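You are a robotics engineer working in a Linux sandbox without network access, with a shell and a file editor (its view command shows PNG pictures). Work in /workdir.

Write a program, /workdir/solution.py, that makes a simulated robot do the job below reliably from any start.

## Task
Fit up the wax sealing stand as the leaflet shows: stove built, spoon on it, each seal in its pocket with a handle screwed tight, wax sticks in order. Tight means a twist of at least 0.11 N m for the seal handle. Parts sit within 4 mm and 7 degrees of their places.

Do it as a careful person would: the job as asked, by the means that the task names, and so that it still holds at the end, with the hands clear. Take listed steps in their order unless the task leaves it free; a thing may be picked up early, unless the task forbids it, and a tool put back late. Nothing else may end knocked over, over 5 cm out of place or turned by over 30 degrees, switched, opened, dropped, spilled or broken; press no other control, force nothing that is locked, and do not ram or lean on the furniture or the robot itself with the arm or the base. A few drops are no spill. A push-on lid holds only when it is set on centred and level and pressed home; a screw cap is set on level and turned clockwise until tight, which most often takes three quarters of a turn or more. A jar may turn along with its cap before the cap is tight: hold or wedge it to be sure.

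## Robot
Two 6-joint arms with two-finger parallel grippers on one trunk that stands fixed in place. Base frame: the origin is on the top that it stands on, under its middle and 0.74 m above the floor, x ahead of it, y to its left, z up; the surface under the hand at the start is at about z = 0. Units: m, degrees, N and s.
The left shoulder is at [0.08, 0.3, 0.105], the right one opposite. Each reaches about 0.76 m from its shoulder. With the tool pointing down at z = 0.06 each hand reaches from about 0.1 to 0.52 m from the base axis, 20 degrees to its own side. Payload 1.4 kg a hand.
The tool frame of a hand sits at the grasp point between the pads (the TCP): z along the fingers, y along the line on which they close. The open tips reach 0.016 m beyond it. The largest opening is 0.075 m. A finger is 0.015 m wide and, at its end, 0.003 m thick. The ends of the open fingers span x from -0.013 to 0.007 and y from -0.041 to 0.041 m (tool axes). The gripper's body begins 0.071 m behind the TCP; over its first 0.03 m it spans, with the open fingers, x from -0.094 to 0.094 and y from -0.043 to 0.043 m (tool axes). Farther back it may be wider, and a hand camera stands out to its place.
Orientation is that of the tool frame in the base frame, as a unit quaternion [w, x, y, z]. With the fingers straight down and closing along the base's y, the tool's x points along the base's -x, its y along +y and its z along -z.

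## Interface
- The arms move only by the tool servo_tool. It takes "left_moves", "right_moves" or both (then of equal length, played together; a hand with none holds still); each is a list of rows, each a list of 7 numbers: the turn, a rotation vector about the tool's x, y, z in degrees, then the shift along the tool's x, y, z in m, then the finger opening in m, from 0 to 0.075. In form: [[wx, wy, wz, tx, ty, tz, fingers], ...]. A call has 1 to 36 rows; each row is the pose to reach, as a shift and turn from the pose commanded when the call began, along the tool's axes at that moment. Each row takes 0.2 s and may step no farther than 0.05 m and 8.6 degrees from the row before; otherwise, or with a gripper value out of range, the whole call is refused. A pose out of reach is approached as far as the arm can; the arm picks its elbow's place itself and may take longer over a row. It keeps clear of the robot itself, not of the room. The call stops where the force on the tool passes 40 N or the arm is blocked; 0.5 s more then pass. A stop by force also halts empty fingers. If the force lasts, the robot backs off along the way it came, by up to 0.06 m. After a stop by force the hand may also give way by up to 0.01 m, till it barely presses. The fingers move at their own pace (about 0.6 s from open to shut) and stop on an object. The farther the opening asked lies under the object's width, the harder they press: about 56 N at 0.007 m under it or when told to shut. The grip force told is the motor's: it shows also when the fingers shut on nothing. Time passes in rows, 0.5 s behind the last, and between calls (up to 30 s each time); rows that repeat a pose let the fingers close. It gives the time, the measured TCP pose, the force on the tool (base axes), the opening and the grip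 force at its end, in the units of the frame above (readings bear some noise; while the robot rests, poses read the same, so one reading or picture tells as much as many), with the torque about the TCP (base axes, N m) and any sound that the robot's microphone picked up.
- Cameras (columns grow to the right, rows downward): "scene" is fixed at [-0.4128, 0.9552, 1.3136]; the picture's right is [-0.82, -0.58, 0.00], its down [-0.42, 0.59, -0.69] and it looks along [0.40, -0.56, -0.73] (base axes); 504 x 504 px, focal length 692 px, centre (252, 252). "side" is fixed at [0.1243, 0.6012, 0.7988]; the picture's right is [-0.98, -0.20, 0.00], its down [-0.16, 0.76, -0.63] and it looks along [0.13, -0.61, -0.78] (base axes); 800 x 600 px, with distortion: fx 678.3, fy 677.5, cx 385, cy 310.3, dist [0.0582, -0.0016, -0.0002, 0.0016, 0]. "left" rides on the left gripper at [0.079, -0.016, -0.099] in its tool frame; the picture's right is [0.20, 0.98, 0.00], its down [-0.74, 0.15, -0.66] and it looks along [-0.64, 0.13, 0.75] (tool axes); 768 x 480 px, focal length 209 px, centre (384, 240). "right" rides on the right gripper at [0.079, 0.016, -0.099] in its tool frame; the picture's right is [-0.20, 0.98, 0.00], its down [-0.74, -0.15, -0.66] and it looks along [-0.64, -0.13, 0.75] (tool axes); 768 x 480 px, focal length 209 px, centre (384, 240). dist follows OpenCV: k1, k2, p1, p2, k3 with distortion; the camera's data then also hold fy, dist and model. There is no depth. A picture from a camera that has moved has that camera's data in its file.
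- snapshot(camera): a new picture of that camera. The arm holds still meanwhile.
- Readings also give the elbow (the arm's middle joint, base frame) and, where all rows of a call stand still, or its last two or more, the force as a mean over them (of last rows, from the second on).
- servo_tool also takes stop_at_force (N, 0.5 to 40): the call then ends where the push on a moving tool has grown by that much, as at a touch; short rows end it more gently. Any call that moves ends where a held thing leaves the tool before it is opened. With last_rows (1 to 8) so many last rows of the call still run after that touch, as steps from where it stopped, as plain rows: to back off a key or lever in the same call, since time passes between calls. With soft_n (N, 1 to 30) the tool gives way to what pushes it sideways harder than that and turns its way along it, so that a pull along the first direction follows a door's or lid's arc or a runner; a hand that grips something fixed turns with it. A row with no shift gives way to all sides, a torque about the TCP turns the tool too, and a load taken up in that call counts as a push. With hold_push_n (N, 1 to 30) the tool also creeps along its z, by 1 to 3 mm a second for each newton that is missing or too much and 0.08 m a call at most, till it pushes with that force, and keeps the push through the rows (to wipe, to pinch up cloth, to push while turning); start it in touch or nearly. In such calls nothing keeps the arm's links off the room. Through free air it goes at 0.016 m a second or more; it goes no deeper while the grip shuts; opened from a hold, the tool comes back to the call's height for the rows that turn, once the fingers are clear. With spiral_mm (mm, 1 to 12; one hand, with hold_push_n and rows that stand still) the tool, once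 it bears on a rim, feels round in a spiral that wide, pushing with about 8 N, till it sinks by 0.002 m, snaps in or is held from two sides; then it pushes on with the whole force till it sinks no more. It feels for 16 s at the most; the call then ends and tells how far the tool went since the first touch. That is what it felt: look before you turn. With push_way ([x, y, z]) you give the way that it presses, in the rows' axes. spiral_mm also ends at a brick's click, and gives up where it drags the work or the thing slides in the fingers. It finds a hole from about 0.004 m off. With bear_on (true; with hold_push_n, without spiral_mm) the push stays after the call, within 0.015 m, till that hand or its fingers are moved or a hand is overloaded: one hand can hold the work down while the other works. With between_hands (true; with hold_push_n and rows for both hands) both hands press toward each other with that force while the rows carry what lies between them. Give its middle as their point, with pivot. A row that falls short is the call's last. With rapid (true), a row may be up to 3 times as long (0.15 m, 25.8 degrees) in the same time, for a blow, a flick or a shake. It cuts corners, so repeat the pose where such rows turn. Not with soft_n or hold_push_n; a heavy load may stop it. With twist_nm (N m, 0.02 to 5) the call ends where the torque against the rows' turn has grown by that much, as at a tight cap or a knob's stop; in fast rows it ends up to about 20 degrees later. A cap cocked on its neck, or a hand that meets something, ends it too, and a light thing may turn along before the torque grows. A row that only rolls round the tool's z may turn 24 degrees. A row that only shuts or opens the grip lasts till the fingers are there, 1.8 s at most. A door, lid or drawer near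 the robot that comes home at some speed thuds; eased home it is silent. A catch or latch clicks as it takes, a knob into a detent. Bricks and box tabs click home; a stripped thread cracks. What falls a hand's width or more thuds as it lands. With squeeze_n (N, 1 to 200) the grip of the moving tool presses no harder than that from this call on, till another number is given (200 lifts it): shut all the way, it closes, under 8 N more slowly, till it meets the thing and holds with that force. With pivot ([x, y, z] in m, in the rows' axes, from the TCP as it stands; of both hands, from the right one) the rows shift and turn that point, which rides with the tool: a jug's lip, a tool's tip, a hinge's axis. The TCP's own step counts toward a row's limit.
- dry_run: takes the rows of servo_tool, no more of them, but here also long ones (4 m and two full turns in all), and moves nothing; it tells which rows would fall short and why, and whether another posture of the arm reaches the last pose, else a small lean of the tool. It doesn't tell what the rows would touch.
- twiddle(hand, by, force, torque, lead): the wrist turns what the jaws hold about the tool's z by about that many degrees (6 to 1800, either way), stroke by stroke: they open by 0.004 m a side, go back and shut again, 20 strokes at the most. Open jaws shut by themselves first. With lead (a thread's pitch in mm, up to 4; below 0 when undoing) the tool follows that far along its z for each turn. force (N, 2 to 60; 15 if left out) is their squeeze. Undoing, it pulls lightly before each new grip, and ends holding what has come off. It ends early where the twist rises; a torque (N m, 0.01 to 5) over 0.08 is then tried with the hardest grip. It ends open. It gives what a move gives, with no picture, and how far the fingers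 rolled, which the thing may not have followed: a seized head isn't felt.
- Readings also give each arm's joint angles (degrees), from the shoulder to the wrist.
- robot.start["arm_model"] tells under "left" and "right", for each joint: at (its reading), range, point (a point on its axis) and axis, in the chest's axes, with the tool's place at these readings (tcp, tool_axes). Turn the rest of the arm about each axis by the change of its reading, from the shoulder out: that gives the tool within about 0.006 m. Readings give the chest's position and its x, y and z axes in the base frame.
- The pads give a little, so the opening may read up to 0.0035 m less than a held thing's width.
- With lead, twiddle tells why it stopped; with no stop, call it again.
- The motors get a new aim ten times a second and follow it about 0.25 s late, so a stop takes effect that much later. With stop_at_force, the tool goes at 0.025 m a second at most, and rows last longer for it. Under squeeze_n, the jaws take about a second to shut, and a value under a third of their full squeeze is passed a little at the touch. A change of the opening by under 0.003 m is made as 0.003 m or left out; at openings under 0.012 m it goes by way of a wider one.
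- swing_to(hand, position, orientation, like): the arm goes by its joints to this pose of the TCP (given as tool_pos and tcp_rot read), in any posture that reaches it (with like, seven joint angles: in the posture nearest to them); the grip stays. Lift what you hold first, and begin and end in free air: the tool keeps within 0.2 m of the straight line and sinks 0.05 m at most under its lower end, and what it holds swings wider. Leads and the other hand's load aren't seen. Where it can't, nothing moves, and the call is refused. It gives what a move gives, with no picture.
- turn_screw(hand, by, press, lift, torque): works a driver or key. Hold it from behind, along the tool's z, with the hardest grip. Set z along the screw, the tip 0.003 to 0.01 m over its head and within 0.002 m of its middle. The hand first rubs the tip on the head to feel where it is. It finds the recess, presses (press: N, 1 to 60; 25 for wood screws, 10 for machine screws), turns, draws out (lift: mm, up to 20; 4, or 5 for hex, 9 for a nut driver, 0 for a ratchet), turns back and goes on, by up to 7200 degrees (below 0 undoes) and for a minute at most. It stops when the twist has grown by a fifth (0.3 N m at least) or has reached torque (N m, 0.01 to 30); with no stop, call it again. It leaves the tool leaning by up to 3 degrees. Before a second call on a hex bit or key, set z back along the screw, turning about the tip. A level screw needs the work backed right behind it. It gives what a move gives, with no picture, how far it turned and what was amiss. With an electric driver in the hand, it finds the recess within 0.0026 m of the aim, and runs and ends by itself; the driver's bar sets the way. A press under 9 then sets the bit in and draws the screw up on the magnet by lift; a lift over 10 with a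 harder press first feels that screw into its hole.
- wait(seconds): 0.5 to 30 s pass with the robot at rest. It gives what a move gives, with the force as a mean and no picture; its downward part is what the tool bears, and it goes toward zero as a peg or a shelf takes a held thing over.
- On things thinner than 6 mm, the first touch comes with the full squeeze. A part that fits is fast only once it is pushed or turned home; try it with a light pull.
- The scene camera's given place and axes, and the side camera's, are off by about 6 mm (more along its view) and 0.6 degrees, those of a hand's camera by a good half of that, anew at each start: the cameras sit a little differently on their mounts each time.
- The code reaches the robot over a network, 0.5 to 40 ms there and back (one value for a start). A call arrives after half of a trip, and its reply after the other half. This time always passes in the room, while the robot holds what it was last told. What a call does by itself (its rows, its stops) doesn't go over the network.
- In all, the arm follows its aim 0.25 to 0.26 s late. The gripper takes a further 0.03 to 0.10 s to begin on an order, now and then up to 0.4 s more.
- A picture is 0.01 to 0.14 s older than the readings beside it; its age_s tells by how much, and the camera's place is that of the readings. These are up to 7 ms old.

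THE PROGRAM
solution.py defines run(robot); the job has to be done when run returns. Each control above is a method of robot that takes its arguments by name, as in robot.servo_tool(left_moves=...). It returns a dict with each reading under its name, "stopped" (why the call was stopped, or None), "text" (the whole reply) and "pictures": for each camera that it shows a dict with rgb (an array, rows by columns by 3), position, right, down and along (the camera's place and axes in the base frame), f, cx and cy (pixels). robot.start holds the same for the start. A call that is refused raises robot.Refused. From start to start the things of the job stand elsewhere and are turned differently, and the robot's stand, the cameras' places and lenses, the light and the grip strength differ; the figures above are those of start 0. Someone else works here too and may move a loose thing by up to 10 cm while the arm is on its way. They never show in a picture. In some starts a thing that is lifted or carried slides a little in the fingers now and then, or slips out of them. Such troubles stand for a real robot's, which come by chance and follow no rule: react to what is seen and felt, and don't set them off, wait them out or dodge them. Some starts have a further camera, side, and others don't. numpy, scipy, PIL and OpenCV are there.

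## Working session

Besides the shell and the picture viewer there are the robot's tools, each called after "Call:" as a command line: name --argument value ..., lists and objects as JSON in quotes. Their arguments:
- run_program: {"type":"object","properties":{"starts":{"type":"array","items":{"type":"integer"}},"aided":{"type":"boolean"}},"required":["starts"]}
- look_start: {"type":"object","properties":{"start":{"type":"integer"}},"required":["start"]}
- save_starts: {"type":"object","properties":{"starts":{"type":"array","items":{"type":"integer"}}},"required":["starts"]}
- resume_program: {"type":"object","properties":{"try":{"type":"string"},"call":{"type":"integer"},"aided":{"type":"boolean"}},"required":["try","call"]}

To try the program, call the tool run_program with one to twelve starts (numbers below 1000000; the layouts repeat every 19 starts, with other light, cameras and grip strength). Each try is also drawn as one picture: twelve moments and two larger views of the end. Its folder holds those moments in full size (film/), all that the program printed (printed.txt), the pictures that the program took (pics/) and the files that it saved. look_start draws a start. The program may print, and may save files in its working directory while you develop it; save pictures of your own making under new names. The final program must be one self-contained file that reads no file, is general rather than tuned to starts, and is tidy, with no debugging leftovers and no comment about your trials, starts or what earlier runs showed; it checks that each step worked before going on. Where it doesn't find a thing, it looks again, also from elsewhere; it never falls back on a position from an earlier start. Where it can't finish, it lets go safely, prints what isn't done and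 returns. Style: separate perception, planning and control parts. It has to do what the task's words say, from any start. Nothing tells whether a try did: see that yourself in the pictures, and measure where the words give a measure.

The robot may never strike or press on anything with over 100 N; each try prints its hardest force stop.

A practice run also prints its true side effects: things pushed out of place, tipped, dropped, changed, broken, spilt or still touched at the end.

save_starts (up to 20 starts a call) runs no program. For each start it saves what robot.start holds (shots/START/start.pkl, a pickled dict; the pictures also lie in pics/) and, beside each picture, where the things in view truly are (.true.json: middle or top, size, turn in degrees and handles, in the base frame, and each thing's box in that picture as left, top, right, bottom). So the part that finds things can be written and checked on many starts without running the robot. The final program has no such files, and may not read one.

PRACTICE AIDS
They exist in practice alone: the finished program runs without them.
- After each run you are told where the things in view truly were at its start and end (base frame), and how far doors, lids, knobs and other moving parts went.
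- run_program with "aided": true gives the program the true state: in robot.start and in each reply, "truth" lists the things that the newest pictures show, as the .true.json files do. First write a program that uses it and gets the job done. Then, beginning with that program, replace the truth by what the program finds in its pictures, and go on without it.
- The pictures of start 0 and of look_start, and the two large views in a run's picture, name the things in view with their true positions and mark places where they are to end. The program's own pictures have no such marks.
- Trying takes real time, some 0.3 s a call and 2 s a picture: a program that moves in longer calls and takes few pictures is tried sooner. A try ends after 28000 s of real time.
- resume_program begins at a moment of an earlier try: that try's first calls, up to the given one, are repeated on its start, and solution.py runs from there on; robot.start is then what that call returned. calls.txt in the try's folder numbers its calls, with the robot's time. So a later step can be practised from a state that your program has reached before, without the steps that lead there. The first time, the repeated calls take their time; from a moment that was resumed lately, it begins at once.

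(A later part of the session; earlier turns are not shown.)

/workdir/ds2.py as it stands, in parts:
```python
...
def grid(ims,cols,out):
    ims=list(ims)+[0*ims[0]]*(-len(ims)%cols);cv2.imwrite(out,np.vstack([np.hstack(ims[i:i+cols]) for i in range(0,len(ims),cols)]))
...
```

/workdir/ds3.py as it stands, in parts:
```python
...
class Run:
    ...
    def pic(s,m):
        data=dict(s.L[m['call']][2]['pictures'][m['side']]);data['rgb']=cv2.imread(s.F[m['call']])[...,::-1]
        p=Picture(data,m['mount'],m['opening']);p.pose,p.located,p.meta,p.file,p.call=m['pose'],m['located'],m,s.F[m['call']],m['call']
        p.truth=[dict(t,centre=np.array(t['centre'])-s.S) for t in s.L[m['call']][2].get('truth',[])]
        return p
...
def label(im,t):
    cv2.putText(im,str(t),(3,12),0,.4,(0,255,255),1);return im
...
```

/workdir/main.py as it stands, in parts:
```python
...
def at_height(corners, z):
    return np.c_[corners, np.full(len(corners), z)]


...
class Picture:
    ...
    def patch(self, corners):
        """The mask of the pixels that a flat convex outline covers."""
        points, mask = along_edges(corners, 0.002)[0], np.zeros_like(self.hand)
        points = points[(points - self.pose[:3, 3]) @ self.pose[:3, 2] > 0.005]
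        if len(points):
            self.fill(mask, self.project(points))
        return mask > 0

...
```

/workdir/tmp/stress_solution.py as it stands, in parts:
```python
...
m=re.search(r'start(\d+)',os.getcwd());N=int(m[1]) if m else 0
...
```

```bash
cd /workdir; cat ds3.py; cat tmp/d1.py; cat tmp/dev_solution.py; cat tmp/stress_solution.py; cat dev.py; ls runs | tail -60
```

```text
from ds2 import *
class Run:
    def __init__(s,run):
        d=s.d=glob.glob(f'/workdir/runs/{run}')[0];s.L=pickle.load(open(d+'/log.pkl','rb'));s.M=pickle.load(open(d+'/pics.pkl','rb'))
        files=[f for f in sorted(glob.glob(d+'/pics/*.png'),key=lambda f:int(f.split('/')[-1].split('_')[0])) if '/000_' not in f]
        s.F=dict(zip([i for i,l in enumerate(s.L) if l[0]=='snapshot'],files))
        s.S=next((np.array(t['centre'])*[1,1,0] for n,k,r in s.L for t in r.get('truth',[]) if t['name']=='sealing stand'),None)
    def pic(s,m):
        data=dict(s.L[m['call']][2]['pictures'][m['side']]);data['rgb']=cv2.imread(s.F[m['call']])[...,::-1]
        p=Picture(data,m['mount'],m['opening']);p.pose,p.located,p.meta,p.file,p.call=m['pose'],m['located'],m,s.F[m['call']],m['call']
        p.truth=[dict(t,centre=np.array(t['centre'])-s.S) for t in s.L[m['call']][2].get('truth',[])]
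        return p
    def pics(s,a,b): return [s.pic(m) for m in s.M if a<=m['call']<=b]
    def scene(s,p):
        sc=Scene();sc.landmarks.stand=p.meta['stand'].copy();sc.unseen=[];sc.robot=frame([-s.S[0],-s.S[1],0]);return sc
def label(im,t):
    cv2.putText(im,str(t),(3,12),0,.4,(0,255,255),1);return im
def views_of(R,c,n=3,a=0,b=9999,pred=lambda m:True):
    def key(m):
        l=carry(inv(m['pose']),c);u=208.7*l[:2]/max(l[2],1e-3)
        return np.linalg.norm(l)+(l[2]<.03 or abs(u[0])>330 or u[1]<-200 or u[1]>60)*9
    return [R.pic(m) for m in sorted([m for m in R.M if a<=m['call']<=b and pred(m)],key=key)[:n]]
from ds3 import *
R=Run('023_start1014')
for m in R.M[:34]: print(m['call'],m['side'],m['located'],m['counts'],(m['pose'][:3,3]*1e3).round(),m['stand']*1e3,(m['mount'][:3,3]*1e3))
ims=[]
for m in R.M[:6]:
    p=R.pic(m);im=cv2.imread(p.file);L=Landmarks()
    for q in p.project(L.placed(m['stand'])[L.kinds<4]): 
        if abs(q).max()<2000: cv2.circle(im,tuple(q.round().astype(int)),1,(0,255,0),-1)
    ims.append(label(im,m['call']))
grid(ims[:4],2,'tmp/a.png')
import sys,os; sys.path.insert(0,'/workdir')
from xp import *
@wrapped
def run(robot):
    Job(robot).do()
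import sys,os,re; sys.path.insert(0,'/workdir')
from xp import *
m=re.search(r'start(\d+)',os.getcwd());N=int(m[1]) if m else 0
say('cwd',os.getcwd())
if N>=1000:
    rng=np.random.default_rng(N)
    DROP=[{'tea light','square seal','melting spoon','red wax stick'},{'stove leg','hexagon seal','seal handle','green wax stick'},{'stove plate','oval seal','melting spoon','blue wax stick'},{'stove leg','square seal','hexagon seal','oval seal'}][N%4]
    _ins=main.Worker.insert
    def insert(s,arm,seat,turn):
        if seat.kind.name in DROP:
            DROP.remove(seat.kind.name)
            T=shifted(s.scene.stand@seat.pose@turn,(seat.depth+.012)*Z)@inv(arm.load.pose)
            path=plan_route(arm,arm.path_of(T),arm.fingers,Relief(s.scene.bodies()))
            arm.follow(path[:max(2,int(len(path)*rng.uniform(.15,.75)))])
            say('INJECT drop',seat.kind.name,arm.held[:3,3]*1e3)
            sq=seat.kind.squeeze;arm.grip(arm.opening+.012);arm.grip(0,sq)
            raise Trouble('injected drop')
        return _ins(s,arm,seat,turn)
    main.Worker.insert=insert
    def cap(job):
        TROUBLES.append(1)
        if len(TROUBLES)>=16 or float(main.now(job).split('/')[0])>2800: raise RuntimeError('dev cap')
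    main.dev_cap=cap
@wrapped
def run(robot):
    Job(robot).do()
import pickle, time, copy
class Logged:
    """logs every call; pictures are left out (they are in pics/)"""
    def __init__(s,robot): s._r=robot; s.log=[('start',{},robot.start)]; s.start=robot.start; s.Refused=robot.Refused
    def __getattr__(s,n):
        f=getattr(s._r,n)
        def g(**k):
            r=f(**k); q=dict(r); q['wall']=time.time()
            if 'pictures' in q: q['pictures']={c:{a:b for a,b in p.items() if a!='rgb'} for c,p in r['pictures'].items()}
            s.log.append((n,k,q)); return r
        return g
    def save(s): pickle.dump(s.log,open('log.pkl','wb'))
005_start0
005_start1
005_start14
005_start6
010_start0
011_start0
012_start0
013_start0
014_start0
015_start0
016_start0
016_start1
016_start2
016_start3
016_start4
016_start5
017_start22
017_start24
017_start27
017_start28
017_start29
017_start31
017_start33
017_start37
018_start1
018_start2
018_start3
018_start4
019_start47
019_start48
019_start52
019_start56
020_start49
020_start50
020_start71
020_start75
021_start26
021_start32
021_start34
021_start88
022_start32
022_start35
022_start36
022_start38
022_start39
022_start41
022_start43
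022_start46
023_start1011
023_start1012
023_start1013
023_start1014
023_start38
023_start39
023_start40
023_start43
```

```bash
cd /workdir; cat xp.py; cat ds2.py | head -60; cat src/40_kin.py | sed -n 95,180p; head -30 runs/023_start1014/my.txt; ls runs/023_start1014/pics | head
```

```text
"""helpers for experiments"""
import sys,time,pickle,traceback
from main import *
from dev import Logged
np.set_printoptions(suppress=True,precision=1,linewidth=200)
LOG=[]
def say(*a):
    with open('my.txt','a') as f: print(*a,file=f)
def fmt(g): return f'{g[:3]*1e3} {deg(g[3:])}'
def view(a,x,y,z,roll=0,pitch=0):
    return tool_pose([x,y,z],heading(np.array([x,y])-a.calibration.state[:2])+rad(roll),rad(pitch))
def anchor(a):
    sg=1 if a.side=='left' else -1
    a.line(view(a,-0.05,sg*0.29,0.17,0,5),view(a,-0.06,sg*0.13,0.17,sg*10,5),step=.03)
    assert a.find_stand()
    for v in [(-.04,sg*.04,.15,sg*40,20),(-.1,sg*.08,.14,-sg*20,5),(-.02,sg*.1,.14,sg*10,25)]:
        try: a.line(view(a,*v),step=.03,turn=rad(6));a.look()
        except Trouble: say('unreachable',v)
def settle(a,T,tol=.001,n=4):
    for k in range(n):
        a.line(T);a.look();e=gap(a.tool,T);say('   settle',fmt(e))
        if np.linalg.norm(e[:3])<tol: break
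def stand_of(robot):
    return next((np.array(t['centre'])*[1,1,0] for n,k,r in robot.log for t in r.get('truth',[]) if t['name']=='sealing stand'),np.zeros(3))
def truth(robot,name,near=None):
    S=stand_of(robot)
    for n,k,r in robot.log[::-1]:
        c=[t for t in r.get('truth',[]) if t['name']==name]
        if c:
            t=min(c,key=lambda t:np.linalg.norm((t['centre']-S)[:2]-near[:2])) if near is not None else c[0]
            return '(%.0f %.0f %.0f y%.0f t%.0f)'%(*(np.array(t['centre'])-S)*1e3,t['yaw'],t['tilt'])
def wrapped(go):
    def run(robot):
        robot=Logged(robot);with_truth(robot)
        try: go(robot)
        except Exception: say(traceback.format_exc())
        finally: robot.save();pickle.dump(PICS,open('pics.pkl','wb'))
    return run
def ramp(a,b,n):
    g=gap(b[0],a[0]);return [(nudged(a[0],g*k/n),a[1]+(b[1]-a[1])*k/n) for k in range(0,n+1)]

def true_parts(robot,scene):
    """seed the scene from the truth"""
    T={}
    for n,k,r in robot.log:
        for t in r.get('truth',[]): T[(t['name'],)+tuple(np.round(np.array(t['centre'][:2])/.01))]=t
    S=np.array([t['centre'] for t in T.values() if t['name']=='sealing stand'][0])*[1,1,0]
    
    K={'tea light':TEA_LIGHT,'stove plate':PLATE,'seal handle':HANDLE,'melting spoon':SPOON,'stove leg':LEG,'sealing wax stick':STICKS['red'],**{k.name:k for k in SEALS.values()}}
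    for t in T.values():
        if t['name'] not in K: continue
        k=K[t['name']];c=np.array(t['centre'])-S;R=spin(Z,rad(t['yaw']+{'hexagon seal':30,'oval seal':90,'melting spoon':180}.get(t['name'],0)))@spin(Y,rad(t['tilt']))
        if any(p.pose is not None and p.kind.name[-5:]==k.name[-5:] and np.linalg.norm(carry(p.pose,k.middle)-c)<.01 for p in scene.parts): continue
        k=STICKS[['blue','red','green'][int(round((c[0]+.03)/.045))]] if 'stick' in t['name'] else k
        P=frame(c-R@k.middle,R);next(p for p in scene.parts if p.kind is k and p.pose is None).pose=P
def reyaw(scene,part,pics):
    k=part.kind;c=carry(part.pose,k.middle);best=None
    for a in rad(np.arange(0,360,10)):
        P=turned(part.pose,Z*a,c)
        f=fit_shape(k.shape,P,doubt([.002]*3,[3,3,6],lever=P[:3,:3]@k.middle),[(p,p.pose) for p in pics],reaches=(4,2))
        if best is None or f.support>best.support: best=f
    part.pose=best.pose;say('reyaw',best.support,best.count)
def in_hand(a):
    p=a.look();k=a.load.part.kind
    f=fit_shape(k.shape,a.load.pose,doubt([.0007,.0003,.0007],[.5,1.5,.5],lever=-a.load.pose[:3,3]),[(p,p.mount)])
    say('   in hand',fmt(gap(f.pose,a.load.pose)),f.count,'%.2f'%f.support);a.load.pose=f.pose
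def pick(scene,part,plan):
    a=plan.arm;a.fingers=min(plan.width+2*FINGER_ROOM,.075)
    a.travel(backed(part.pose@plan.grasp,HOVER));pics=[]
    for h in (None,.012,0,0):
        if h is not None: a.line(backed(part.pose@plan.grasp,h))
        pics.append(a.look());f=scene.track(part,pics);e=gap(a.tool,backed(part.pose@plan.grasp,HOVER if h is None else h))
        say('  pick',h,fmt(e),f.count,'%.2f'%f.support,pics[-1].counts)
        if h==0 and np.linalg.norm(e[:3])<.0015: break
    r=a.grip(0,part.kind.squeeze);a.load=Load(part,inv(a.tool)@part.pose);a.load.pose[1,3]-=carry(a.load.pose,plan.grasp[:3,3])[1];part.pose=None
    say('  gripped',a.opening,r[a.side+'_gripper_force']);in_hand(a)
    a.line(backed(a.tool,HOVER));in_hand(a)

import main
_f0=main.Arm.follow
def _follow(s,path,**o):
    q0=s.joints.copy();r=_f0(s,path,**o)
    with open('moves.txt','a') as f: print(int(s.side=='left'),*s.joints,*(s.joints-q0),*(s.aim-s.joints),*s.slack,*(s.joints-s.calibration.PLAY*s.slack-path[-1]),*s.bias,file=f)
    return r
main.Arm.follow=_follow

PICS=[]
_l0=main.Arm.look
def _look(s,picture=None):
    p=_l0(s,picture);p.call=len(s.robot.log)-1
    PICS.append(dict(call=p.call,side=s.side,pose=p.pose,mount=p.mount,opening=p.opening,located=p.located,counts=p.counts,stand=s.scene.landmarks.stand.copy(),tool=s.tool,load=s.load and (s.load.part.kind.name,s.load.pose.copy())));return p
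main.Arm.look=_look
def with_truth(robot):
    def TRUE(part,scene):
        n='sealing wax stick' if 'stick' in part.kind.name else part.kind.name
        return truth(robot,n,carry(scene.pose(part),part.kind.middle)) if 'truth' in robot.start else ''
    def HELD(arm,pose):
        if 'truth' not in robot.start: return ''
        k=arm.load.part.kind;n='sealing wax stick' if 'stick' in k.name else k.name
        S=stand_of(robot)
        P=arm.tool@pose;c=carry(P,k.middle)
        r=[r for n_,k_,r in robot.log[::-1][:40] if n_=='snapshot'][:1]
        c_=[t for t in (r[0].get('truth',[]) if r else []) if t['name']==n]
        if not c_: return 'T?'
        t=min(c_,key=lambda t:np.linalg.norm(t['centre']-S-c))
        return 'T(%.0f %.0f %.0f t%.0f/%.0f)'%(*(c-t['centre']+S)*1e3,deg(angle_between(P[:3,2],Z)),t['tilt'])
    def NOW(job): return '%.0f/%d'%([r['time_s'] for n,k,r in robot.log if 'time_s' in r][-1],len(robot.log)-1)
    main.TRUE,main.HELD,main.NOW=TRUE,HELD,NOW
import sys,pickle,glob,json
sys.path.insert(0,'/workdir')
from main import *
import main
main.log=lambda *a:print(*a)
def load(run,sel=None):
    d=glob.glob(f'/workdir/runs/{run}*')[0];L=pickle.load(open(d+'/log.pkl','rb'));M=pickle.load(open(d+'/pics.pkl','rb'))
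    files=[f for f in sorted(glob.glob(d+'/pics/*.png'),key=lambda f:int(f.split('/')[-1].split('_')[0])) if '/000_' not in f]
    snaps=[i for i,l in enumerate(L) if l[0]=='snapshot'];assert len(files)==len(snaps),(len(files),len(snaps));F=dict(zip(snaps,files));P=[]
    for n,m in enumerate(M):
        if sel is not None and n not in sel: continue
        data=dict(L[m['call']][2]['pictures'][m['side']]);data['rgb']=cv2.imread(F[m['call']])[...,::-1]
        p=Picture(data,m['mount'],m['opening']);p.pose,p.located,p.meta,p.file,p.n=m['pose'],m['located'],m,F[m['call']],n;P.append(p)
    T={}
    for n,k,r in L:
        for t in r.get('truth',[]): T.setdefault((t['name'],)+tuple(np.round(np.array(t['centre'][:2])/.01)),t)
    S=[np.array(t['centre'])*[1,1,0] for t in T.values() if t['name']=='sealing stand']
    return P,[dict(t,centre=np.array(t['centre'])-S[0]) for t in T.values()] if S else []
RUNS=['017_start%d'%i for i in (22,24,27,28,29,31,33,37)]
def crop(p,c,size=60,zoom=3,draw=()):
    u=p.project(np.array([c]))[0];A=np.array([[zoom,0,size*zoom/2-zoom*u[0]],[0,zoom,size*zoom/2-zoom*u[1]]])
    im=cv2.warpAffine(np.clip(p.rgb,0,255).astype(np.uint8)[...,::-1].copy(),A,(int(size*zoom),)*2,flags=cv2.INTER_CUBIC)
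    for shape,pose,col in draw:
        pts,_=shape.outline(carry(inv(pose),p.pose[:3,3]))
        for q in p.project(carry(pose,pts))@A[:,:2].T+A[:,2]: cv2.circle(im,tuple(np.round(q).astype(int)),0,col,-1)
    return im
def grid(ims,cols,out):
    ims=list(ims)+[0*ims[0]]*(-len(ims)%cols);cv2.imwrite(out,np.vstack([np.hstack(ims[i:i+cols]) for i in range(0,len(ims),cols)]))
KINDS={k.name:k for k in [TEA_LIGHT,PLATE,HANDLE,SPOON,LEG,*SEALS.values(),*STICKS.values()]}
def gt(): return {**pickle.load(open('/workdir/tmp/gt0.pkl','rb')),**pickle.load(open('/workdir/tmp/gt1.pkl','rb'))}
        nearness = np.clip(1 - self.elbow_room(joints) / 0.025, 0, None)
        return 1.5 * nearness ** 2 + np.exp(-distances ** 2) @ self.dislikes

    def shun(self, joints, dislike):
        self.shunned, self.dislikes = np.vstack([self.shunned, joints]), np.append(self.dislikes, dislike)

    def strain(self, joints):
        """How awkward a posture is: near its limits, crowded, stretched out, or with the wrist bent."""
        near = np.clip(1 - np.minimum(joints - self.limits[0], self.limits[1] - joints) / rad(20), 0, 1)
        pitch = np.pi - joints[..., 1:4].sum(-1)
        return (np.sum(near ** 2, -1) + 0.5 * np.cos(joints[..., 2] / 2) ** 2 + 0.5 * (pitch - rad(15)) ** 2
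                + 0.5 * (joints[..., 4] - np.pi / 2) ** 2 + 0.05 * joints[..., 5] ** 2 + self.crowding(joints))

    def loads(self, joints):
        """The torques that the arm's own weight puts on its joints."""
        _, shoulder, elbow, wrist, lean, _ = np.moveaxis(joints, -1, 0)
        hand = 1.4 * np.sin(shoulder + elbow + wrist)
        forearm = hand + 19 * self.fore * np.sin(shoulder + elbow - self.bend)
        upper = forearm + 31 * self.upper * np.sin(shoulder)
        return np.stack([0 * hand, upper, forearm, hand, 0.4 * np.cos(lean), 0 * hand], -1)


class Calibration:
    """A Kalman filter on how the tool's true pose in the cell follows from an arm's joint readings."""

    BASE, OFFSETS, TOOL, SAG, LOCAL = (slice(i, i + 6) for i in range(0, 30, 6))
    SPREAD = np.r_[0.08, 0.1, 0.005, rad([0.5, 1, 0.5]), rad([1, 1, 1, 1.5, 2, 3]), [0.0015] * 3, rad([0.5] * 3),
                   rad([0, 0.05, 0.1, 0.3, 0.8, 0]), [0.0007] * 3, rad([0.17] * 3)]
    PLAY = rad([0.17, 0.03, 0.03, 0.06, 0.12, 0.11])
    SIGHT = np.diag(np.r_[[0.0002] * 3, rad([0.05] * 3)] ** 2)

    def __init__(self, kinematics, stand):
        self.kinematics = kinematics
        self.state, self.covariance = np.zeros(30), np.diag(self.SPREAD ** 2)
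        self.state[:2], self.state[self.SAG][3] = kinematics.base - stand, rad(0.5)

    def ends(self, state):
        """The frames before the first joint and behind the last."""
        base = nudged(np.eye(4), state[self.BASE]) @ frame(np.r_[-self.kinematics.base, 0])
        return base, nudged(np.eye(4), state[self.TOOL])

    def predict(self, joints, slack, state=None):
        state = self.state if state is None else state
        joints = joints + state[self.OFFSETS] + state[self.SAG] * self.kinematics.loads(joints) - self.PLAY * slack
        base, tool = self.ends(state)
        return nudged(base @ self.kinematics.forward(joints)[0] @ tool, state[self.LOCAL])

    def joints_for(self, poses):
        """The readings at which the tool has these poses, play aside, and the wrist link's frames."""
        base, tool = self.ends(self.state)
        local = self.state[self.LOCAL]
        poses = frame(poses[..., :3, 3] - local[:3], rot(-local[3:]) @ poses[..., :3, :3])
        joints, links = self.kinematics.inverse(inv(base) @ poses @ inv(tool))
        joints = joints - self.state[self.OFFSETS]
        return joints - self.state[self.SAG] * self.kinematics.loads(joints), base @ links

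    def travel(self, change):
        """What holds only near the last picture fades as the joints move."""
        fade = np.ones(30)
        fade[self.LOCAL] = np.exp(-np.linalg.norm(change) / rad(40) - 0.05)
        self.state = self.state * fade
        self.covariance = self.covariance * np.outer(fade, fade) + np.diag((1 - fade ** 2) * self.SPREAD ** 2)

    def doubt_base(self, shift):
        """Allow that the board, which carries the cell frame, has been shoved."""
        self.covariance[[0, 1, 5], [0, 1, 5]] += np.square([shift, shift, shift / 0.4])

    def expect(self, joints, slack, mount):
        """The camera's expected pose, how it depends on the state, and its covariance."""
        camera = self.predict(joints, slack) @ mount
        slopes = np.array([gap(self.predict(joints, slack, self.state + step) @ mount, camera)
                           for step in 1e-5 * np.eye(30)]).T / 1e-5
        return camera, slopes, slopes @ self.covariance @ slopes.T + self.SIGHT

    def learn(self, slopes, covariance, step, information):
        """Take in a picture that moved the camera's expected pose by step, given this information on it."""
        gain = self.covariance @ slopes.T @ np.linalg.inv(covariance)
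        left = np.linalg.inv(np.linalg.inv(covariance) + information)
        self.state = self.state + gain @ step
        self.covariance = self.covariance - gain @ (covariance - left) @ gain.T


cwd /workdir/runs/023_start1014
 survey 219 0.31 15 2
leaflet -0.003999999999999948 0.5279061121818347 -0.017045386135578156
      red wax stick [ 33. 247.  14.] [ 0. -1. -0.] 322 0.20 0.17 False
      red wax stick [ 52. 249.  39.] [-0.8  0.   0.6] 170 0.39 0.35 False
      red wax stick [ 37. 248.  14.] [-1.  0.  0.] 273 0.16 0.05 False
      red wax stick [ 45. 262.  14.] [-1.  0.  0.] 241 0.16 -0.01 False
      red wax stick [ 25. 245.  54.] [-0.  0.  1.] 388 0.27 0.43 False
      red wax stick [ 31. 249.  53.] [-0.   0.1  1. ] 442 0.35 0.49 False
      red wax stick [ 73. 246.  53.] [0. 0. 1.] 442 0.33 -0.10 False
      red wax stick [  14. -275.   54.] [-0.  0.  1.] 433 0.08 -0.06 False
      green wax stick [ 98. 250.  14.] [-1.  0.  0.] 434 0.17 0.05 False
      green wax stick [ 68. 252.  14.] [-1.  0.  0.] 245 0.14 0.01 False
      green wax stick [ 78. 246.  14.] [-1.  0.  0.] 409 0.20 0.04 False
      green wax stick [ 50. 262.  14.] [-1. -0.  0.] 229 0.15 0.02 False
      green wax stick [ 76. 247.  54.] [-0.  -0.1  1. ] 443 0.43 -0.02 False
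      green wax stick [ 71. 245.  54.] [-0.  0.  1.] 442 0.25 0.16 False
      green wax stick [ 87. 248.  54.] [-0.  -0.1  1. ] 451 0.33 -0.07 False
      blue wax stick [  2. 251.  14.] [-1.  0. -0.] 258 0.17 0.22 False
      blue wax stick [ -3. 258.  14.] [-1.  0. -0.] 259 0.12 -0.03 False
      blue wax stick [ 30. 257.  14.] [-1.  0.  0.] 231 0.21 0.00 False
      blue wax stick [ -9. 245.  14.] [-1.  0. -0.] 338 0.13 0.01 False
      blue wax stick [ -6. 248.  55.] [ 0.1 -0.   1. ] 430 0.38 0.32 False
      blue wax stick [ -8. 263.  54.] [-0.  0.  1.] 311 0.20 -0.18 False
      blue wax stick [-22. 247.  54.] [-0.  0.  1.] 352 0.25 0.39 False
      blue wax stick [  4. 248.  54.] [0.1 0.  1. ] 391 0.28 0.05 False
      stove leg [  32. -170.   33.] [-0.6 -0.4  0.7] 179 0.26 0.75 False
      stove leg [  95. -169.   13.] [-0.5 -0.8  0. ] 257 0.21 0.01 False
      stove leg [ 104. -170.   15.] [-0.6 -0.6  0.5] 271 0.34 0.45 False
      stove leg [-122. -171.   28.] [-0.8 -0.3  0.5] 171 0.16 0.60 False
000_left.json
000_left.png
000_right.json
000_right.png
000_scene.json
000_scene.png
000_side.json
000_side.png
005_left.json
005_left.png
```

```bash
cd /workdir; cat > tmp/d2.py <<'E'
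from ds3 import *
import glob
for d in sorted(glob.glob('/workdir/runs/0[12]*')):
    n=d.split('/')[-1]
    if n<'017': continue
    try: R=Run(n)
    except Exception as e: print(n,'--',e); continue
    out=[]
    for side in ('left','right'):
        ms=[m for m in R.M if m['side']==side][:4]
        out.append(' '.join('%d/%d/%d'%(m['counts'][0],m['counts'][1:4].sum(),m['counts'][4]) for m in ms))
    print(n,' | '.join(out))
E
./py tmp/d2.py
```

```text
Traceback (most recent call last):
  File "/workdir/tmp/d2.py", line 11, in <module>
    out.append(' '.join('%d/%d/%d'%(m['counts'][0],m['counts'][1:4].sum(),m['counts'][4]) for m in ms))
               ~~~~~~~~^^^^^^^^^^^^^^^^^^^^^^^^^^^^^^^^^^^^^^^^^^^^^^^^^^^^^^^^^^^^^^^^^^^^^^^^^^^^^^^
  File "/workdir/tmp/d2.py", line 11, in <genexpr>
    out.append(' '.join('%d/%d/%d'%(m['counts'][0],m['counts'][1:4].sum(),m['counts'][4]) for m in ms))
                                                                          ~~~~~~~~~~~^^^
IndexError: index 4 is out of bounds for axis 0 with size 4
```

```bash
cd /workdir; sed -i "s/if n<'017'/if n<'019'/; s/m\['counts'\]\[4\]/m['counts'][-1]/; s/m\['counts'\]\[1:4\]/m['counts'][1:-1]/" tmp/d2.py; ./py tmp/d2.py; ./py tmp/d1.py | head -34
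```

```text
019_start47 124/124/230 123/114/153 99/77/189 122/118/146 | 120/56/257 133/102/167 118/37/223 138/42/191
019_start48 72/101/280 119/121/171 87/90/206 128/127/136 | 90/27/350 130/95/160 100/43/236 128/40/205
019_start52 53/96/337 135/118/183 104/80/204 140/92/155 | 110/39/359 138/79/165 115/26/305 145/44/183
019_start56 92/134/281 130/122/174 107/109/209 135/127/124 | 84/17/299 130/92/169 112/28/218 122/23/205
020_start49 70/101/312 131/149/142 101/103/214 138/141/150 | 98/26/361 131/115/182 104/41/243 140/62/209
020_start50 65/106/231 133/104/152 91/62/175 114/112/165 | 118/114/194 132/77/169 108/26/291 146/65/141
020_start71 61/108/315 124/126/172 108/84/196 130/108/145 | 80/34/293 127/82/119 90/12/240 125/40/159
020_start75 76/117/243 123/125/159 101/105/190 130/131/101 | 84/21/319 130/105/164 111/36/206 130/39/212
021_start26 85/125/294 135/132/179 103/115/213 138/130/138 | 86/24/345 130/97/176 112/43/235 133/33/225
021_start32 98/118/225 121/120/170 96/58/173 125/108/138 | 109/80/232 130/95/173 99/39/210 141/65/167
021_start34 64/105/289 124/128/168 101/84/182 131/111/156 | 92/42/324 138/102/151 104/44/239 140/68/164
021_start88 73/114/189 125/117/117 90/59/162 106/109/133 | 130/109/210 133/63/182 101/17/297 140/61/160
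022_start32 88/113/226 122/121/168 96/57/176 127/111/135 | 111/84/229 129/96/176 100/47/210 142/66/164
022_start35 128/143/199 128/118/153 103/99/177 132/114/134 | 117/38/187 133/100/133 121/27/181 139/29/159
022_start36 123/102/187 131/122/144 110/70/166 126/103/126 | 111/66/235 135/98/140 116/24/185 133/22/172
022_start38 115/114/199 119/126/166 95/92/186 119/124/147 | 113/47/241 120/109/161 105/32/189 116/43/189
022_start39 86/119/265 129/126/154 93/101/215 126/125/130 | 93/18/296 130/96/149 109/33/224 136/39/182
022_start41 56/94/273 122/113/144 97/65/157 121/96/109 | 97/48/280 138/73/164 105/32/228 143/52/150
022_start43 75/99/299 120/119/175 98/85/183 128/113/150 | 86/41/363 130/83/207 103/24/283 142/53/220
022_start46 84/112/292 126/136/154 103/109/206 132/143/134 | 57/28/244 124/95/104 97/23/149 113/17/167
023_start1011 83/107/270 132/148/165 99/106/200 136/149/140 | 64/24/287 121/121/171 115/43/190 127/39/181
023_start1012 67/90/271 131/128/162 18/33/107 121/121/143 | 83/51/358 144/96/199 109/31/276 142/58/220
023_start1013 113/120/185 140/122/154 112/85/156 122/117/146 | 103/74/187 107/98/122 84/26/171 110/59/140
023_start1014 11/18/91 12/20/17 10/21/60 12/23/36 | 96/17/327 133/102/169 111/24/221 134/47/215
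023_start38 114/112/203 125/133/162 95/91/187 125/124/145 | 111/43/242 116/116/162 99/36/185 115/46/194
023_start39 81/135/276 129/125/157 97/106/214 128/123/134 | 89/23/306 128/95/152 106/35/222 133/40/181
023_start40 89/110/274 129/118/159 106/112/218 135/138/115 | 74/16/260 127/89/125 97/43/190 112/17/185
023_start43 79/99/292 119/116/174 23/42/109 133/118/155 | 83/42/368 131/82/211 105/22/284 140/48/220
4 left True [11  8  9  1 91] [-165.  107.  246.] [ 0.  0. -0.] [  76.7  -14.4 -100.2]
6 left True [12  9 11  0 17] [-160.   27.  209.] [0. 0. 0.] [  76.7  -14.4 -100.2]
8 left True [10  4 11  6 60] [-171.  149.  236.] [ 0.  0. -0.] [  76.7  -14.4 -100.2]
10 left True [12 10 13  0 36] [-151.  126.  209.] [-0.   0.  -0.1] [  76.7  -14.4 -100.2]
13 right True [ 96   6   0  11 327] [-175. -190.  257.] [ 0.   0.  -0.1] [  75.7   13.8 -100. ]
15 right True [133  30  64   8 169] [-163.  -44.  208.] [ 0.   0.  -0.4] [  75.7   13.8 -100. ]
17 right True [111  16   0   8 221] [-157. -162.  235.] [ 0.1  0.  -0.4] [  75.7   13.8 -100. ]
19 right True [134  34   0  13 215] [-145. -147.  209.] [ 0.1  0.  -0.4] [  75.7   13.8 -100. ]
22 right True [  6   0   0  42 239] [-276. -289.  229.] [ 0.1  0.  -0.5] [  75.7   13.8 -100. ]
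25 right True [ 0  0  0 28 88] [ -63. -297.  230.] [ 0.1  0.  -0.5] [  75.7   13.8 -100. ]
27 right True [ 20   0  43  37 213] [-298.   82.  203.] [ 0.1  0.  -0.5] [  75.7   13.8 -100. ]
30 left True [ 0  0  1  0 61] [-80. 242. 238.] [ 0.1  0.  -0.5] [  76.7  -14.4 -100.2]
32 left False [0 0 3 2 6] [-66. 211. 230.] [ 0.1  0.  -0.5] [  76.7  -14.4 -100.2]
34 left False [3 0 1 1 5] [-19. 242. 226.] [ 0.1  0.  -0.5] [  76.7  -14.4 -100.2]
36 left False [7 4 2 7 9] [-32. 157. 228.] [ 0.1  0.  -0.5] [  76.7  -14.4 -100.2]
38 left False [ 6  1  1  9 10] [-23. 190. 227.] [ 0.1  0.  -0.5] [  76.7  -14.4 -100.2]
40 left False [3 1 4 3 1] [-18. 274. 226.] [ 0.1  0.  -0.5] [  76.7  -14.4 -100.2]
42 left False [ 0  1  1  2 21] [-83. 308. 228.] [ 0.1  0.  -0.5] [  76.7  -14.4 -100.2]
44 left False [ 0  1 11  6  5] [-30. 124. 231.] [ 0.1  0.  -0.5] [  76.7  -14.4 -100.2]
46 left True [ 1  8 12  2  9] [-63.  17. 237.] [ 0.1  0.1 -0.3] [  76.7  -14.4 -100.2]
48 left False [0 0 2 1 1] [ -5. 210. 230.] [ 0.1  0.1 -0.3] [  76.7  -14.4 -100.2]
50 left False [ 0  0  0  3 23] [-64. 281. 231.] [ 0.1  0.1 -0.3] [  76.7  -14.4 -100.2]
52 left True [ 0  0 12  0 39] [-120.  265.  231.] [ 0.1  0.1 -0.3] [  76.7  -14.4 -100.2]
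54 left False [0 0 1 0 3] [-40. 320. 198.] [ 0.1  0.1 -0.3] [  76.7  -14.4 -100.2]
56 left False [ 0  0  3  0 17] [-34. 357. 228.] [ 0.1  0.1 -0.3] [  76.7  -14.4 -100.2]
58 left False [3 2 8 5 8] [-77. 275. 226.] [ 0.1  0.1 -0.3] [  76.7  -14.4 -100.2]
60 left False [4 2 3 2 2] [-34. 273. 199.] [ 0.1  0.1 -0.3] [  76.7  -14.4 -100.2]
62 left True [ 1 10  1  3 21] [-60. 230. 231.] [ 0.1  0.1 -0. ] [  76.7  -14.4 -100.2]
64 left False [ 3  0  2  0 18] [-84. 395. 221.] [ 0.1  0.1 -0. ] [  76.7  -14.4 -100.2]
66 left False [0 0 5 0 8] [-28. 409. 221.] [ 0.1  0.1 -0. ] [  76.7  -14.4 -100.2]
68 left False [ 0  0  1  0 10] [ -8. 415. 186.] [ 0.1  0.1 -0. ] [  76.7  -14.4 -100.2]
70 left True [ 0  0  2  0 62] [-65. 400. 239.] [0.1 0.1 0.1] [  76.7  -14.4 -100.2]
73 right True [ 0  0  0 25 71] [ -61. -336.  239.] [0.1 0.1 0.1] [  75.7   13.8 -100. ]
75 right True [  0   0   0  34 163] [ -67. -266.  248.] [0.1 0.1 0.1] [  75.7   13.8 -100. ]
```

```bash
cd /workdir; cat > tmp/d3.py <<'E'
from ds3 import *
import time
ims=[]
for n in ['023_start1014','023_start1012','023_start43','022_start46']:
    R=Run(n)
    m=R.M[0];p=R.pic(m)
    im=cv2.imread(p.file);ims.append(label(im.copy(),n))
    b=np.zeros_like(im);b[p.blueness>0.1]=(255,0,0);b[p.blueness<-0.3]=(0,80,160)
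    ims.append(b)
    print(n,np.percentile(p.blueness,[5,25,50,75,95]).round(2).tolist())
grid(ims,2,'tmp/a.png')
E
./py tmp/d3.py; grep -n "STAND_AHEAD" src/10_things.py; ls shots | head -30; ls shots | wc -l
```

```text
023_start1014 [-0.27, 0.05, 0.14, 0.54, 0.64]
023_start1012 [-0.52, -0.11, -0.06, 0.31, 0.38]
023_start43 [-0.42, -0.08, -0.05, 0.37, 0.42]
022_start46 [-0.55, -0.21, -0.12, 0.27, 0.36]
3:STAND_AHEAD = np.array([0.38, 0.0])  # in the robot's frame: where the search for the stand begins
0
1
10
11
12
13
14
15
16
17
18
2
3
4
5
6
7
8
9
19
```

View /workdir/tmp/a.png

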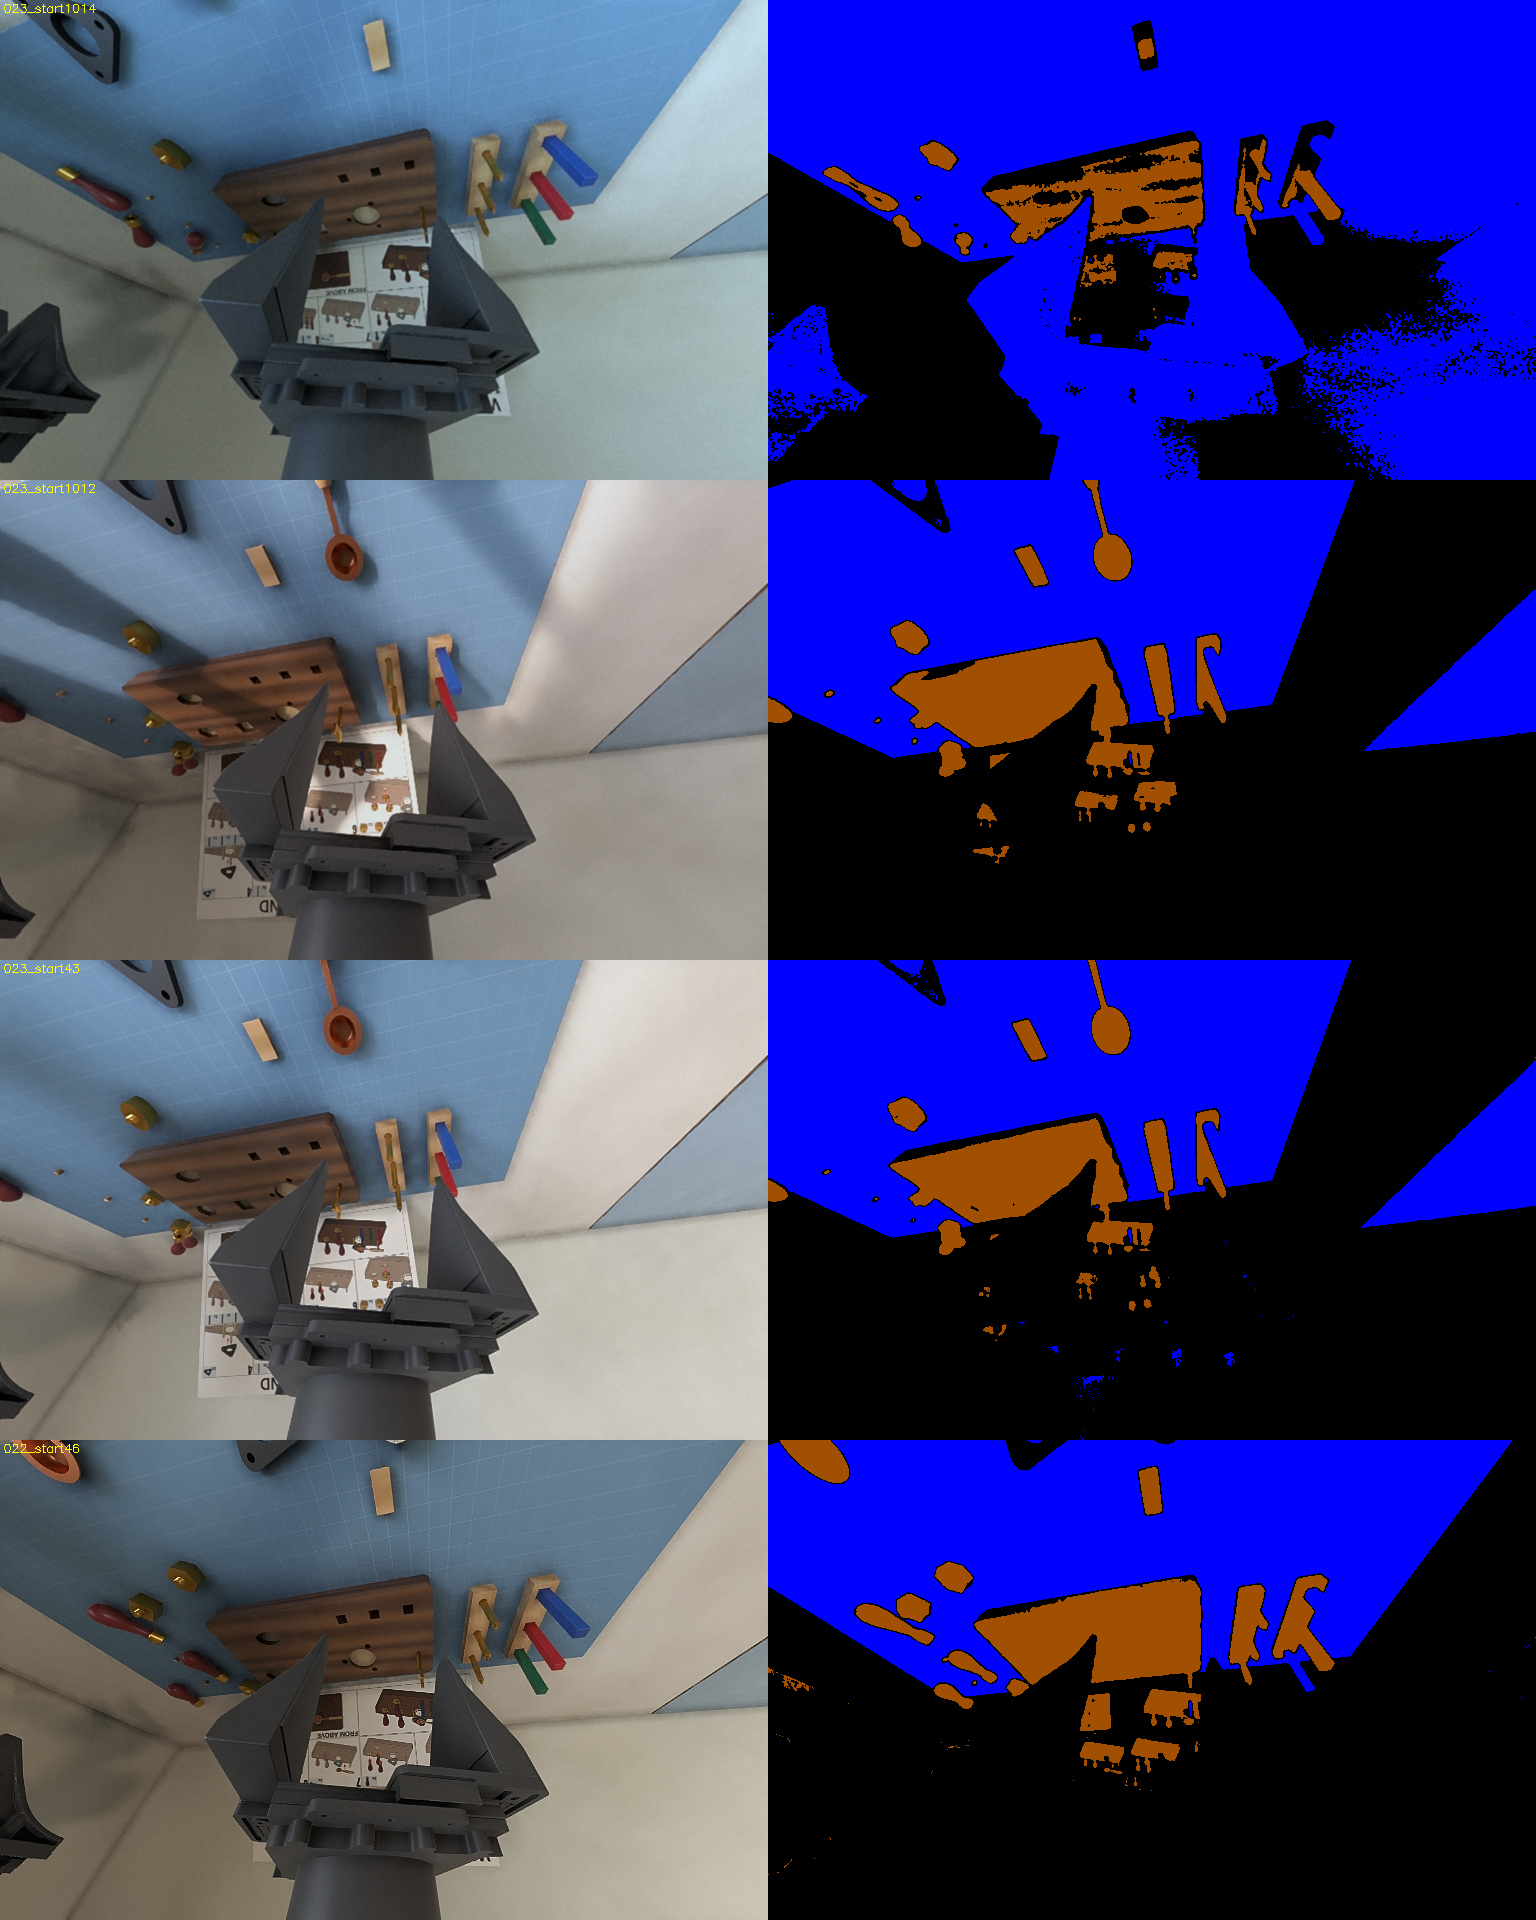

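```bash
cd /workdir; grep -n "blueness" src/*.py | cut -c1-170; cat > tmp/d4.py <<'E'
from ds3 import *
np.set_printoptions(precision=2)
rows=[]
for d in sorted(glob.glob('/workdir/runs/0[12]*')):
    n=d.split('/')[-1]
    if n<'016': continue
    try: R=Run(n)
    except Exception as e: continue
    for side in ('left','right'):
        ms=[m for m in R.M if m['side']==side]
        if not ms: continue
        hs=[]
        for m in ms[::max(1,len(ms)//8)]:
            p=R.pic(m);hs.append(np.median(p.blueness[cv2.erode(p.hand,np.ones((9,9)))>0]))
        p=R.pic(ms[0])
        st=p.patch(at_height(STAND,STAND_TOP))&(p.free>0);bd=p.patch(at_height(BOARD,BOARD_TOP));tb=p.patch(at_height(BOARD*1.2,BOARD_TOP))&~bd&(p.free>0)
        bd&=(p.free>0)&~st
        r=[hs[0],np.std(hs),np.median(p.blueness[bd]),np.median(p.blueness[tb]),np.median(p.blueness[st]),np.median(p.rgb[bd])]
        rows.append(r);print(n,side,np.array(r))
rows=np.array(rows);print(rows.min(0),rows.max(0),rows.std(0))
print((rows[:,2:5]-rows[:,:1]).min(0),(rows[:,2:5]-rows[:,:1]).max(0),(rows[:,2:5]-rows[:,:1]).std(0))
E
./py tmp/d4.py
```

```text
src/20_picture.py:11:        self.blueness = (self.rgb[..., 2] - self.rgb[..., 0]) / (self.rgb.mean(2) + 10)
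src/20_picture.py:60:        board = self.patch(at_height(BOARD, BOARD_TOP)) & (self.blueness > 0.1) & (self.free > 0)
src/20_picture.py:237:            seen[chosen], strengths = find_steps(picture.blueness, pixels[chosen], tangents[chosen], reach, False)
src/20_picture.py:249:        mat = cv2.erode((picture.blueness > 0.12).astype(np.uint8), np.ones((7, 7)))
src/20_picture.py:285:        rays, blueness = rays[keep], picture.blueness[pixels[keep, 1], pixels[keep, 0]]
src/20_picture.py:286:        blue, brown = blueness > 0.1, blueness < -0.3
017_start22 left [ -0.04   0.01   0.37  -0.06  -0.6  106.89]
017_start22 right [ -0.05   0.03   0.34  -0.12  -0.57 123.97]
017_start24 left [-0.05  0.02  0.37 -0.06 -0.5  98.09]
017_start24 right [ -0.05   0.04   0.35  -0.16  -0.48 117.62]
017_start27 left [ -0.04   0.02   0.38  -0.07  -0.56 112.71]
017_start27 right [-0.1   0.04  0.33 -0.22 -0.49 87.4 ]
017_start28 left [ -0.01   0.03   0.43  -0.04  -0.52 114.02]
017_start28 right [ -0.15   0.04   0.3   -0.24  -0.59 144.79]
017_start29 left [-0.06  0.01  0.3  -0.14 -0.5  69.61]
017_start29 right [ -0.02   0.03   0.34  -0.11  -0.41 114.74]
017_start31 left [ -0.02   0.02   0.38  -0.05  -0.49 103.44]
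017_start31 right [-0.03  0.05  0.33 -0.09 -0.5  96.59]
017_start33 left [ -0.25   0.     0.14  -0.28  -0.66 101.44]
017_start33 right [ -0.2    0.01   0.15  -0.25  -0.64 121.7 ]
017_start37 left [-0.02  0.04  0.38 -0.08 -0.57 86.82]
017_start37 right [ -0.05   0.07   0.34  -0.19  -0.43 128.93]
018_start1 left [ -0.03   0.06   0.38  -0.08  -0.57 104.74]
018_start1 right [ -0.1    0.03   0.31  -0.24  -0.46 110.28]
018_start2 left [-0.1   0.03  0.3  -0.11 -0.55 91.23]
018_start2 right [-0.16  0.02  0.25 -0.21 -0.52 88.62]
018_start3 left [ -0.12   0.05   0.35  -0.09  -0.56 112.12]
018_start3 right [ -0.09   0.04   0.29  -0.18  -0.55 129.75]
018_start4 left [-0.11  0.03  0.28 -0.12 -0.61 98.  ]
018_start4 right [-0.15  0.04  0.25 -0.22 -0.54 94.38]
019_start47 left [ 0.07  0.02  0.48  0.02 -0.42 93.45]
019_start47 right [  0.06   0.03   0.47  -0.06  -0.35 132.76]
019_start48 left [  0.12   0.02   0.53   0.08  -0.35 140.28]
019_start48 right [ -0.05   0.01   0.37  -0.09  -0.49 126.72]
019_start52 left [ -0.01   0.01   0.31  -0.11  -0.4  116.37]
019_start52 right [-0.1   0.03  0.21 -0.21 -0.52 94.81]
019_start56 left [ -0.09   0.02   0.33  -0.1   -0.58 112.28]
019_start56 right [ -0.1    0.01   0.33  -0.24  -0.48 100.46]
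020_start49 left [ -0.07   0.02   0.39  -0.05  -0.53 127.42]
020_start49 right [ -0.1    0.02   0.36  -0.15  -0.54 142.49]
020_start50 left [ -0.11   0.03   0.24  -0.18  -0.55 105.04]
020_start50 right [ -0.04   0.02   0.29  -0.11  -0.48 112.52]
020_start71 left [ -0.11   0.01   0.32  -0.1   -0.57 136.1 ]
020_start71 right [ -0.05   0.02   0.39  -0.11  -0.49 119.02]
020_start75 left [ -0.09   0.03   0.38  -0.08  -0.6  118.3 ]
020_start75 right [ -0.11   0.02   0.37  -0.2   -0.55 136.24]
021_start26 left [ -0.01   0.01   0.43  -0.05  -0.51 117.93]
021_start26 right [ -0.09   0.02   0.35  -0.12  -0.53 131.28]
021_start32 left [ -0.05   0.02   0.37  -0.09  -0.51 107.66]
021_start32 right [ -0.05   0.03   0.36  -0.1   -0.51 117.37]
021_start34 left [ -0.01   0.02   0.42  -0.03  -0.46 104.05]
021_start34 right [ -0.09   0.03   0.3   -0.24  -0.55 107.27]
021_start88 left [-0.09  0.01  0.32 -0.08 -0.51 93.53]
021_start88 right [-0.05  0.04  0.3  -0.14 -0.49 90.63]
022_start32 left [ -0.05   0.01   0.37  -0.09  -0.51 107.38]
022_start32 right [ -0.05   0.01   0.36  -0.1   -0.51 117.45]
022_start35 left [ 0.    0.03  0.37 -0.04 -0.56 96.47]
022_start35 right [-0.11  0.01  0.3  -0.21 -0.52 74.32]
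022_start36 left [ 0.    0.02  0.39 -0.03 -0.48 83.14]
022_start36 right [ -0.07   0.02   0.3   -0.17  -0.47 102.93]
022_start38 left [  0.01   0.01   0.41  -0.02  -0.53 155.71]
022_start38 right [ -0.07   0.01   0.36  -0.13  -0.53 116.74]
022_start39 left [  0.01   0.02   0.44  -0.03  -0.49 124.21]
022_start39 right [  0.05   0.03   0.47   0.    -0.41 133.48]
022_start41 left [ -0.13   0.02   0.33  -0.1   -0.56 106.97]
022_start41 right [-0.09  0.02  0.31 -0.13 -0.51 91.11]
022_start43 left [ -0.02   0.01   0.4   -0.06  -0.48 120.27]
022_start43 right [ -0.04   0.02   0.38  -0.08  -0.48 132.01]
022_start46 left [-0.1   0.01  0.33 -0.13 -0.58 93.2 ]
022_start46 right [ -0.08   0.02   0.33  -0.18  -0.46 113.  ]
023_start1011 left [  0.01   0.02   0.44  -0.01  -0.54 100.3 ]
023_start1011 right [ -0.06   0.04   0.39  -0.14  -0.52 123.66]
023_start1012 left [ -0.06   0.02   0.34  -0.07  -0.64 119.33]
023_start1012 right [ -0.01   0.01   0.38  -0.11  -0.56 144.45]
023_start1013 left [ -0.06   0.01   0.34  -0.08  -0.55 100.89]
023_start1013 right [ -0.07   0.01   0.31  -0.14  -0.49 102.25]
023_start1014 left [  0.15   0.03   0.61   0.14  -0.31 111.2 ]
023_start1014 right [ -0.06   0.07   0.38  -0.17  -0.47 141.92]
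023_start38 left [  0.01   0.02   0.41  -0.02  -0.53 155.92]
023_start38 right [ -0.07   0.01   0.36  -0.12  -0.53 117.66]
023_start39 left [  0.02   0.02   0.44  -0.03  -0.49 124.39]
023_start39 right [  0.05   0.02   0.47   0.01  -0.41 134.24]
023_start40 left [-0.02  0.04  0.41 -0.06 -0.53 87.48]
023_start40 right [ -0.08   0.06   0.31  -0.24  -0.45 107.  ]
023_start43 left [ -0.02   0.02   0.4   -0.06  -0.48 120.09]
023_start43 right [ -0.04   0.02   0.38  -0.08  -0.48 132.63]
[-0.25  0.    0.14 -0.28 -0.66 69.61] [  0.15   0.07   0.61   0.14  -0.31 155.92] [ 0.06  0.01  0.07  0.08  0.06 17.97]
[ 0.31 -0.15 -0.58] [ 0.48  0.03 -0.36] [0.03 0.04 0.05]
```

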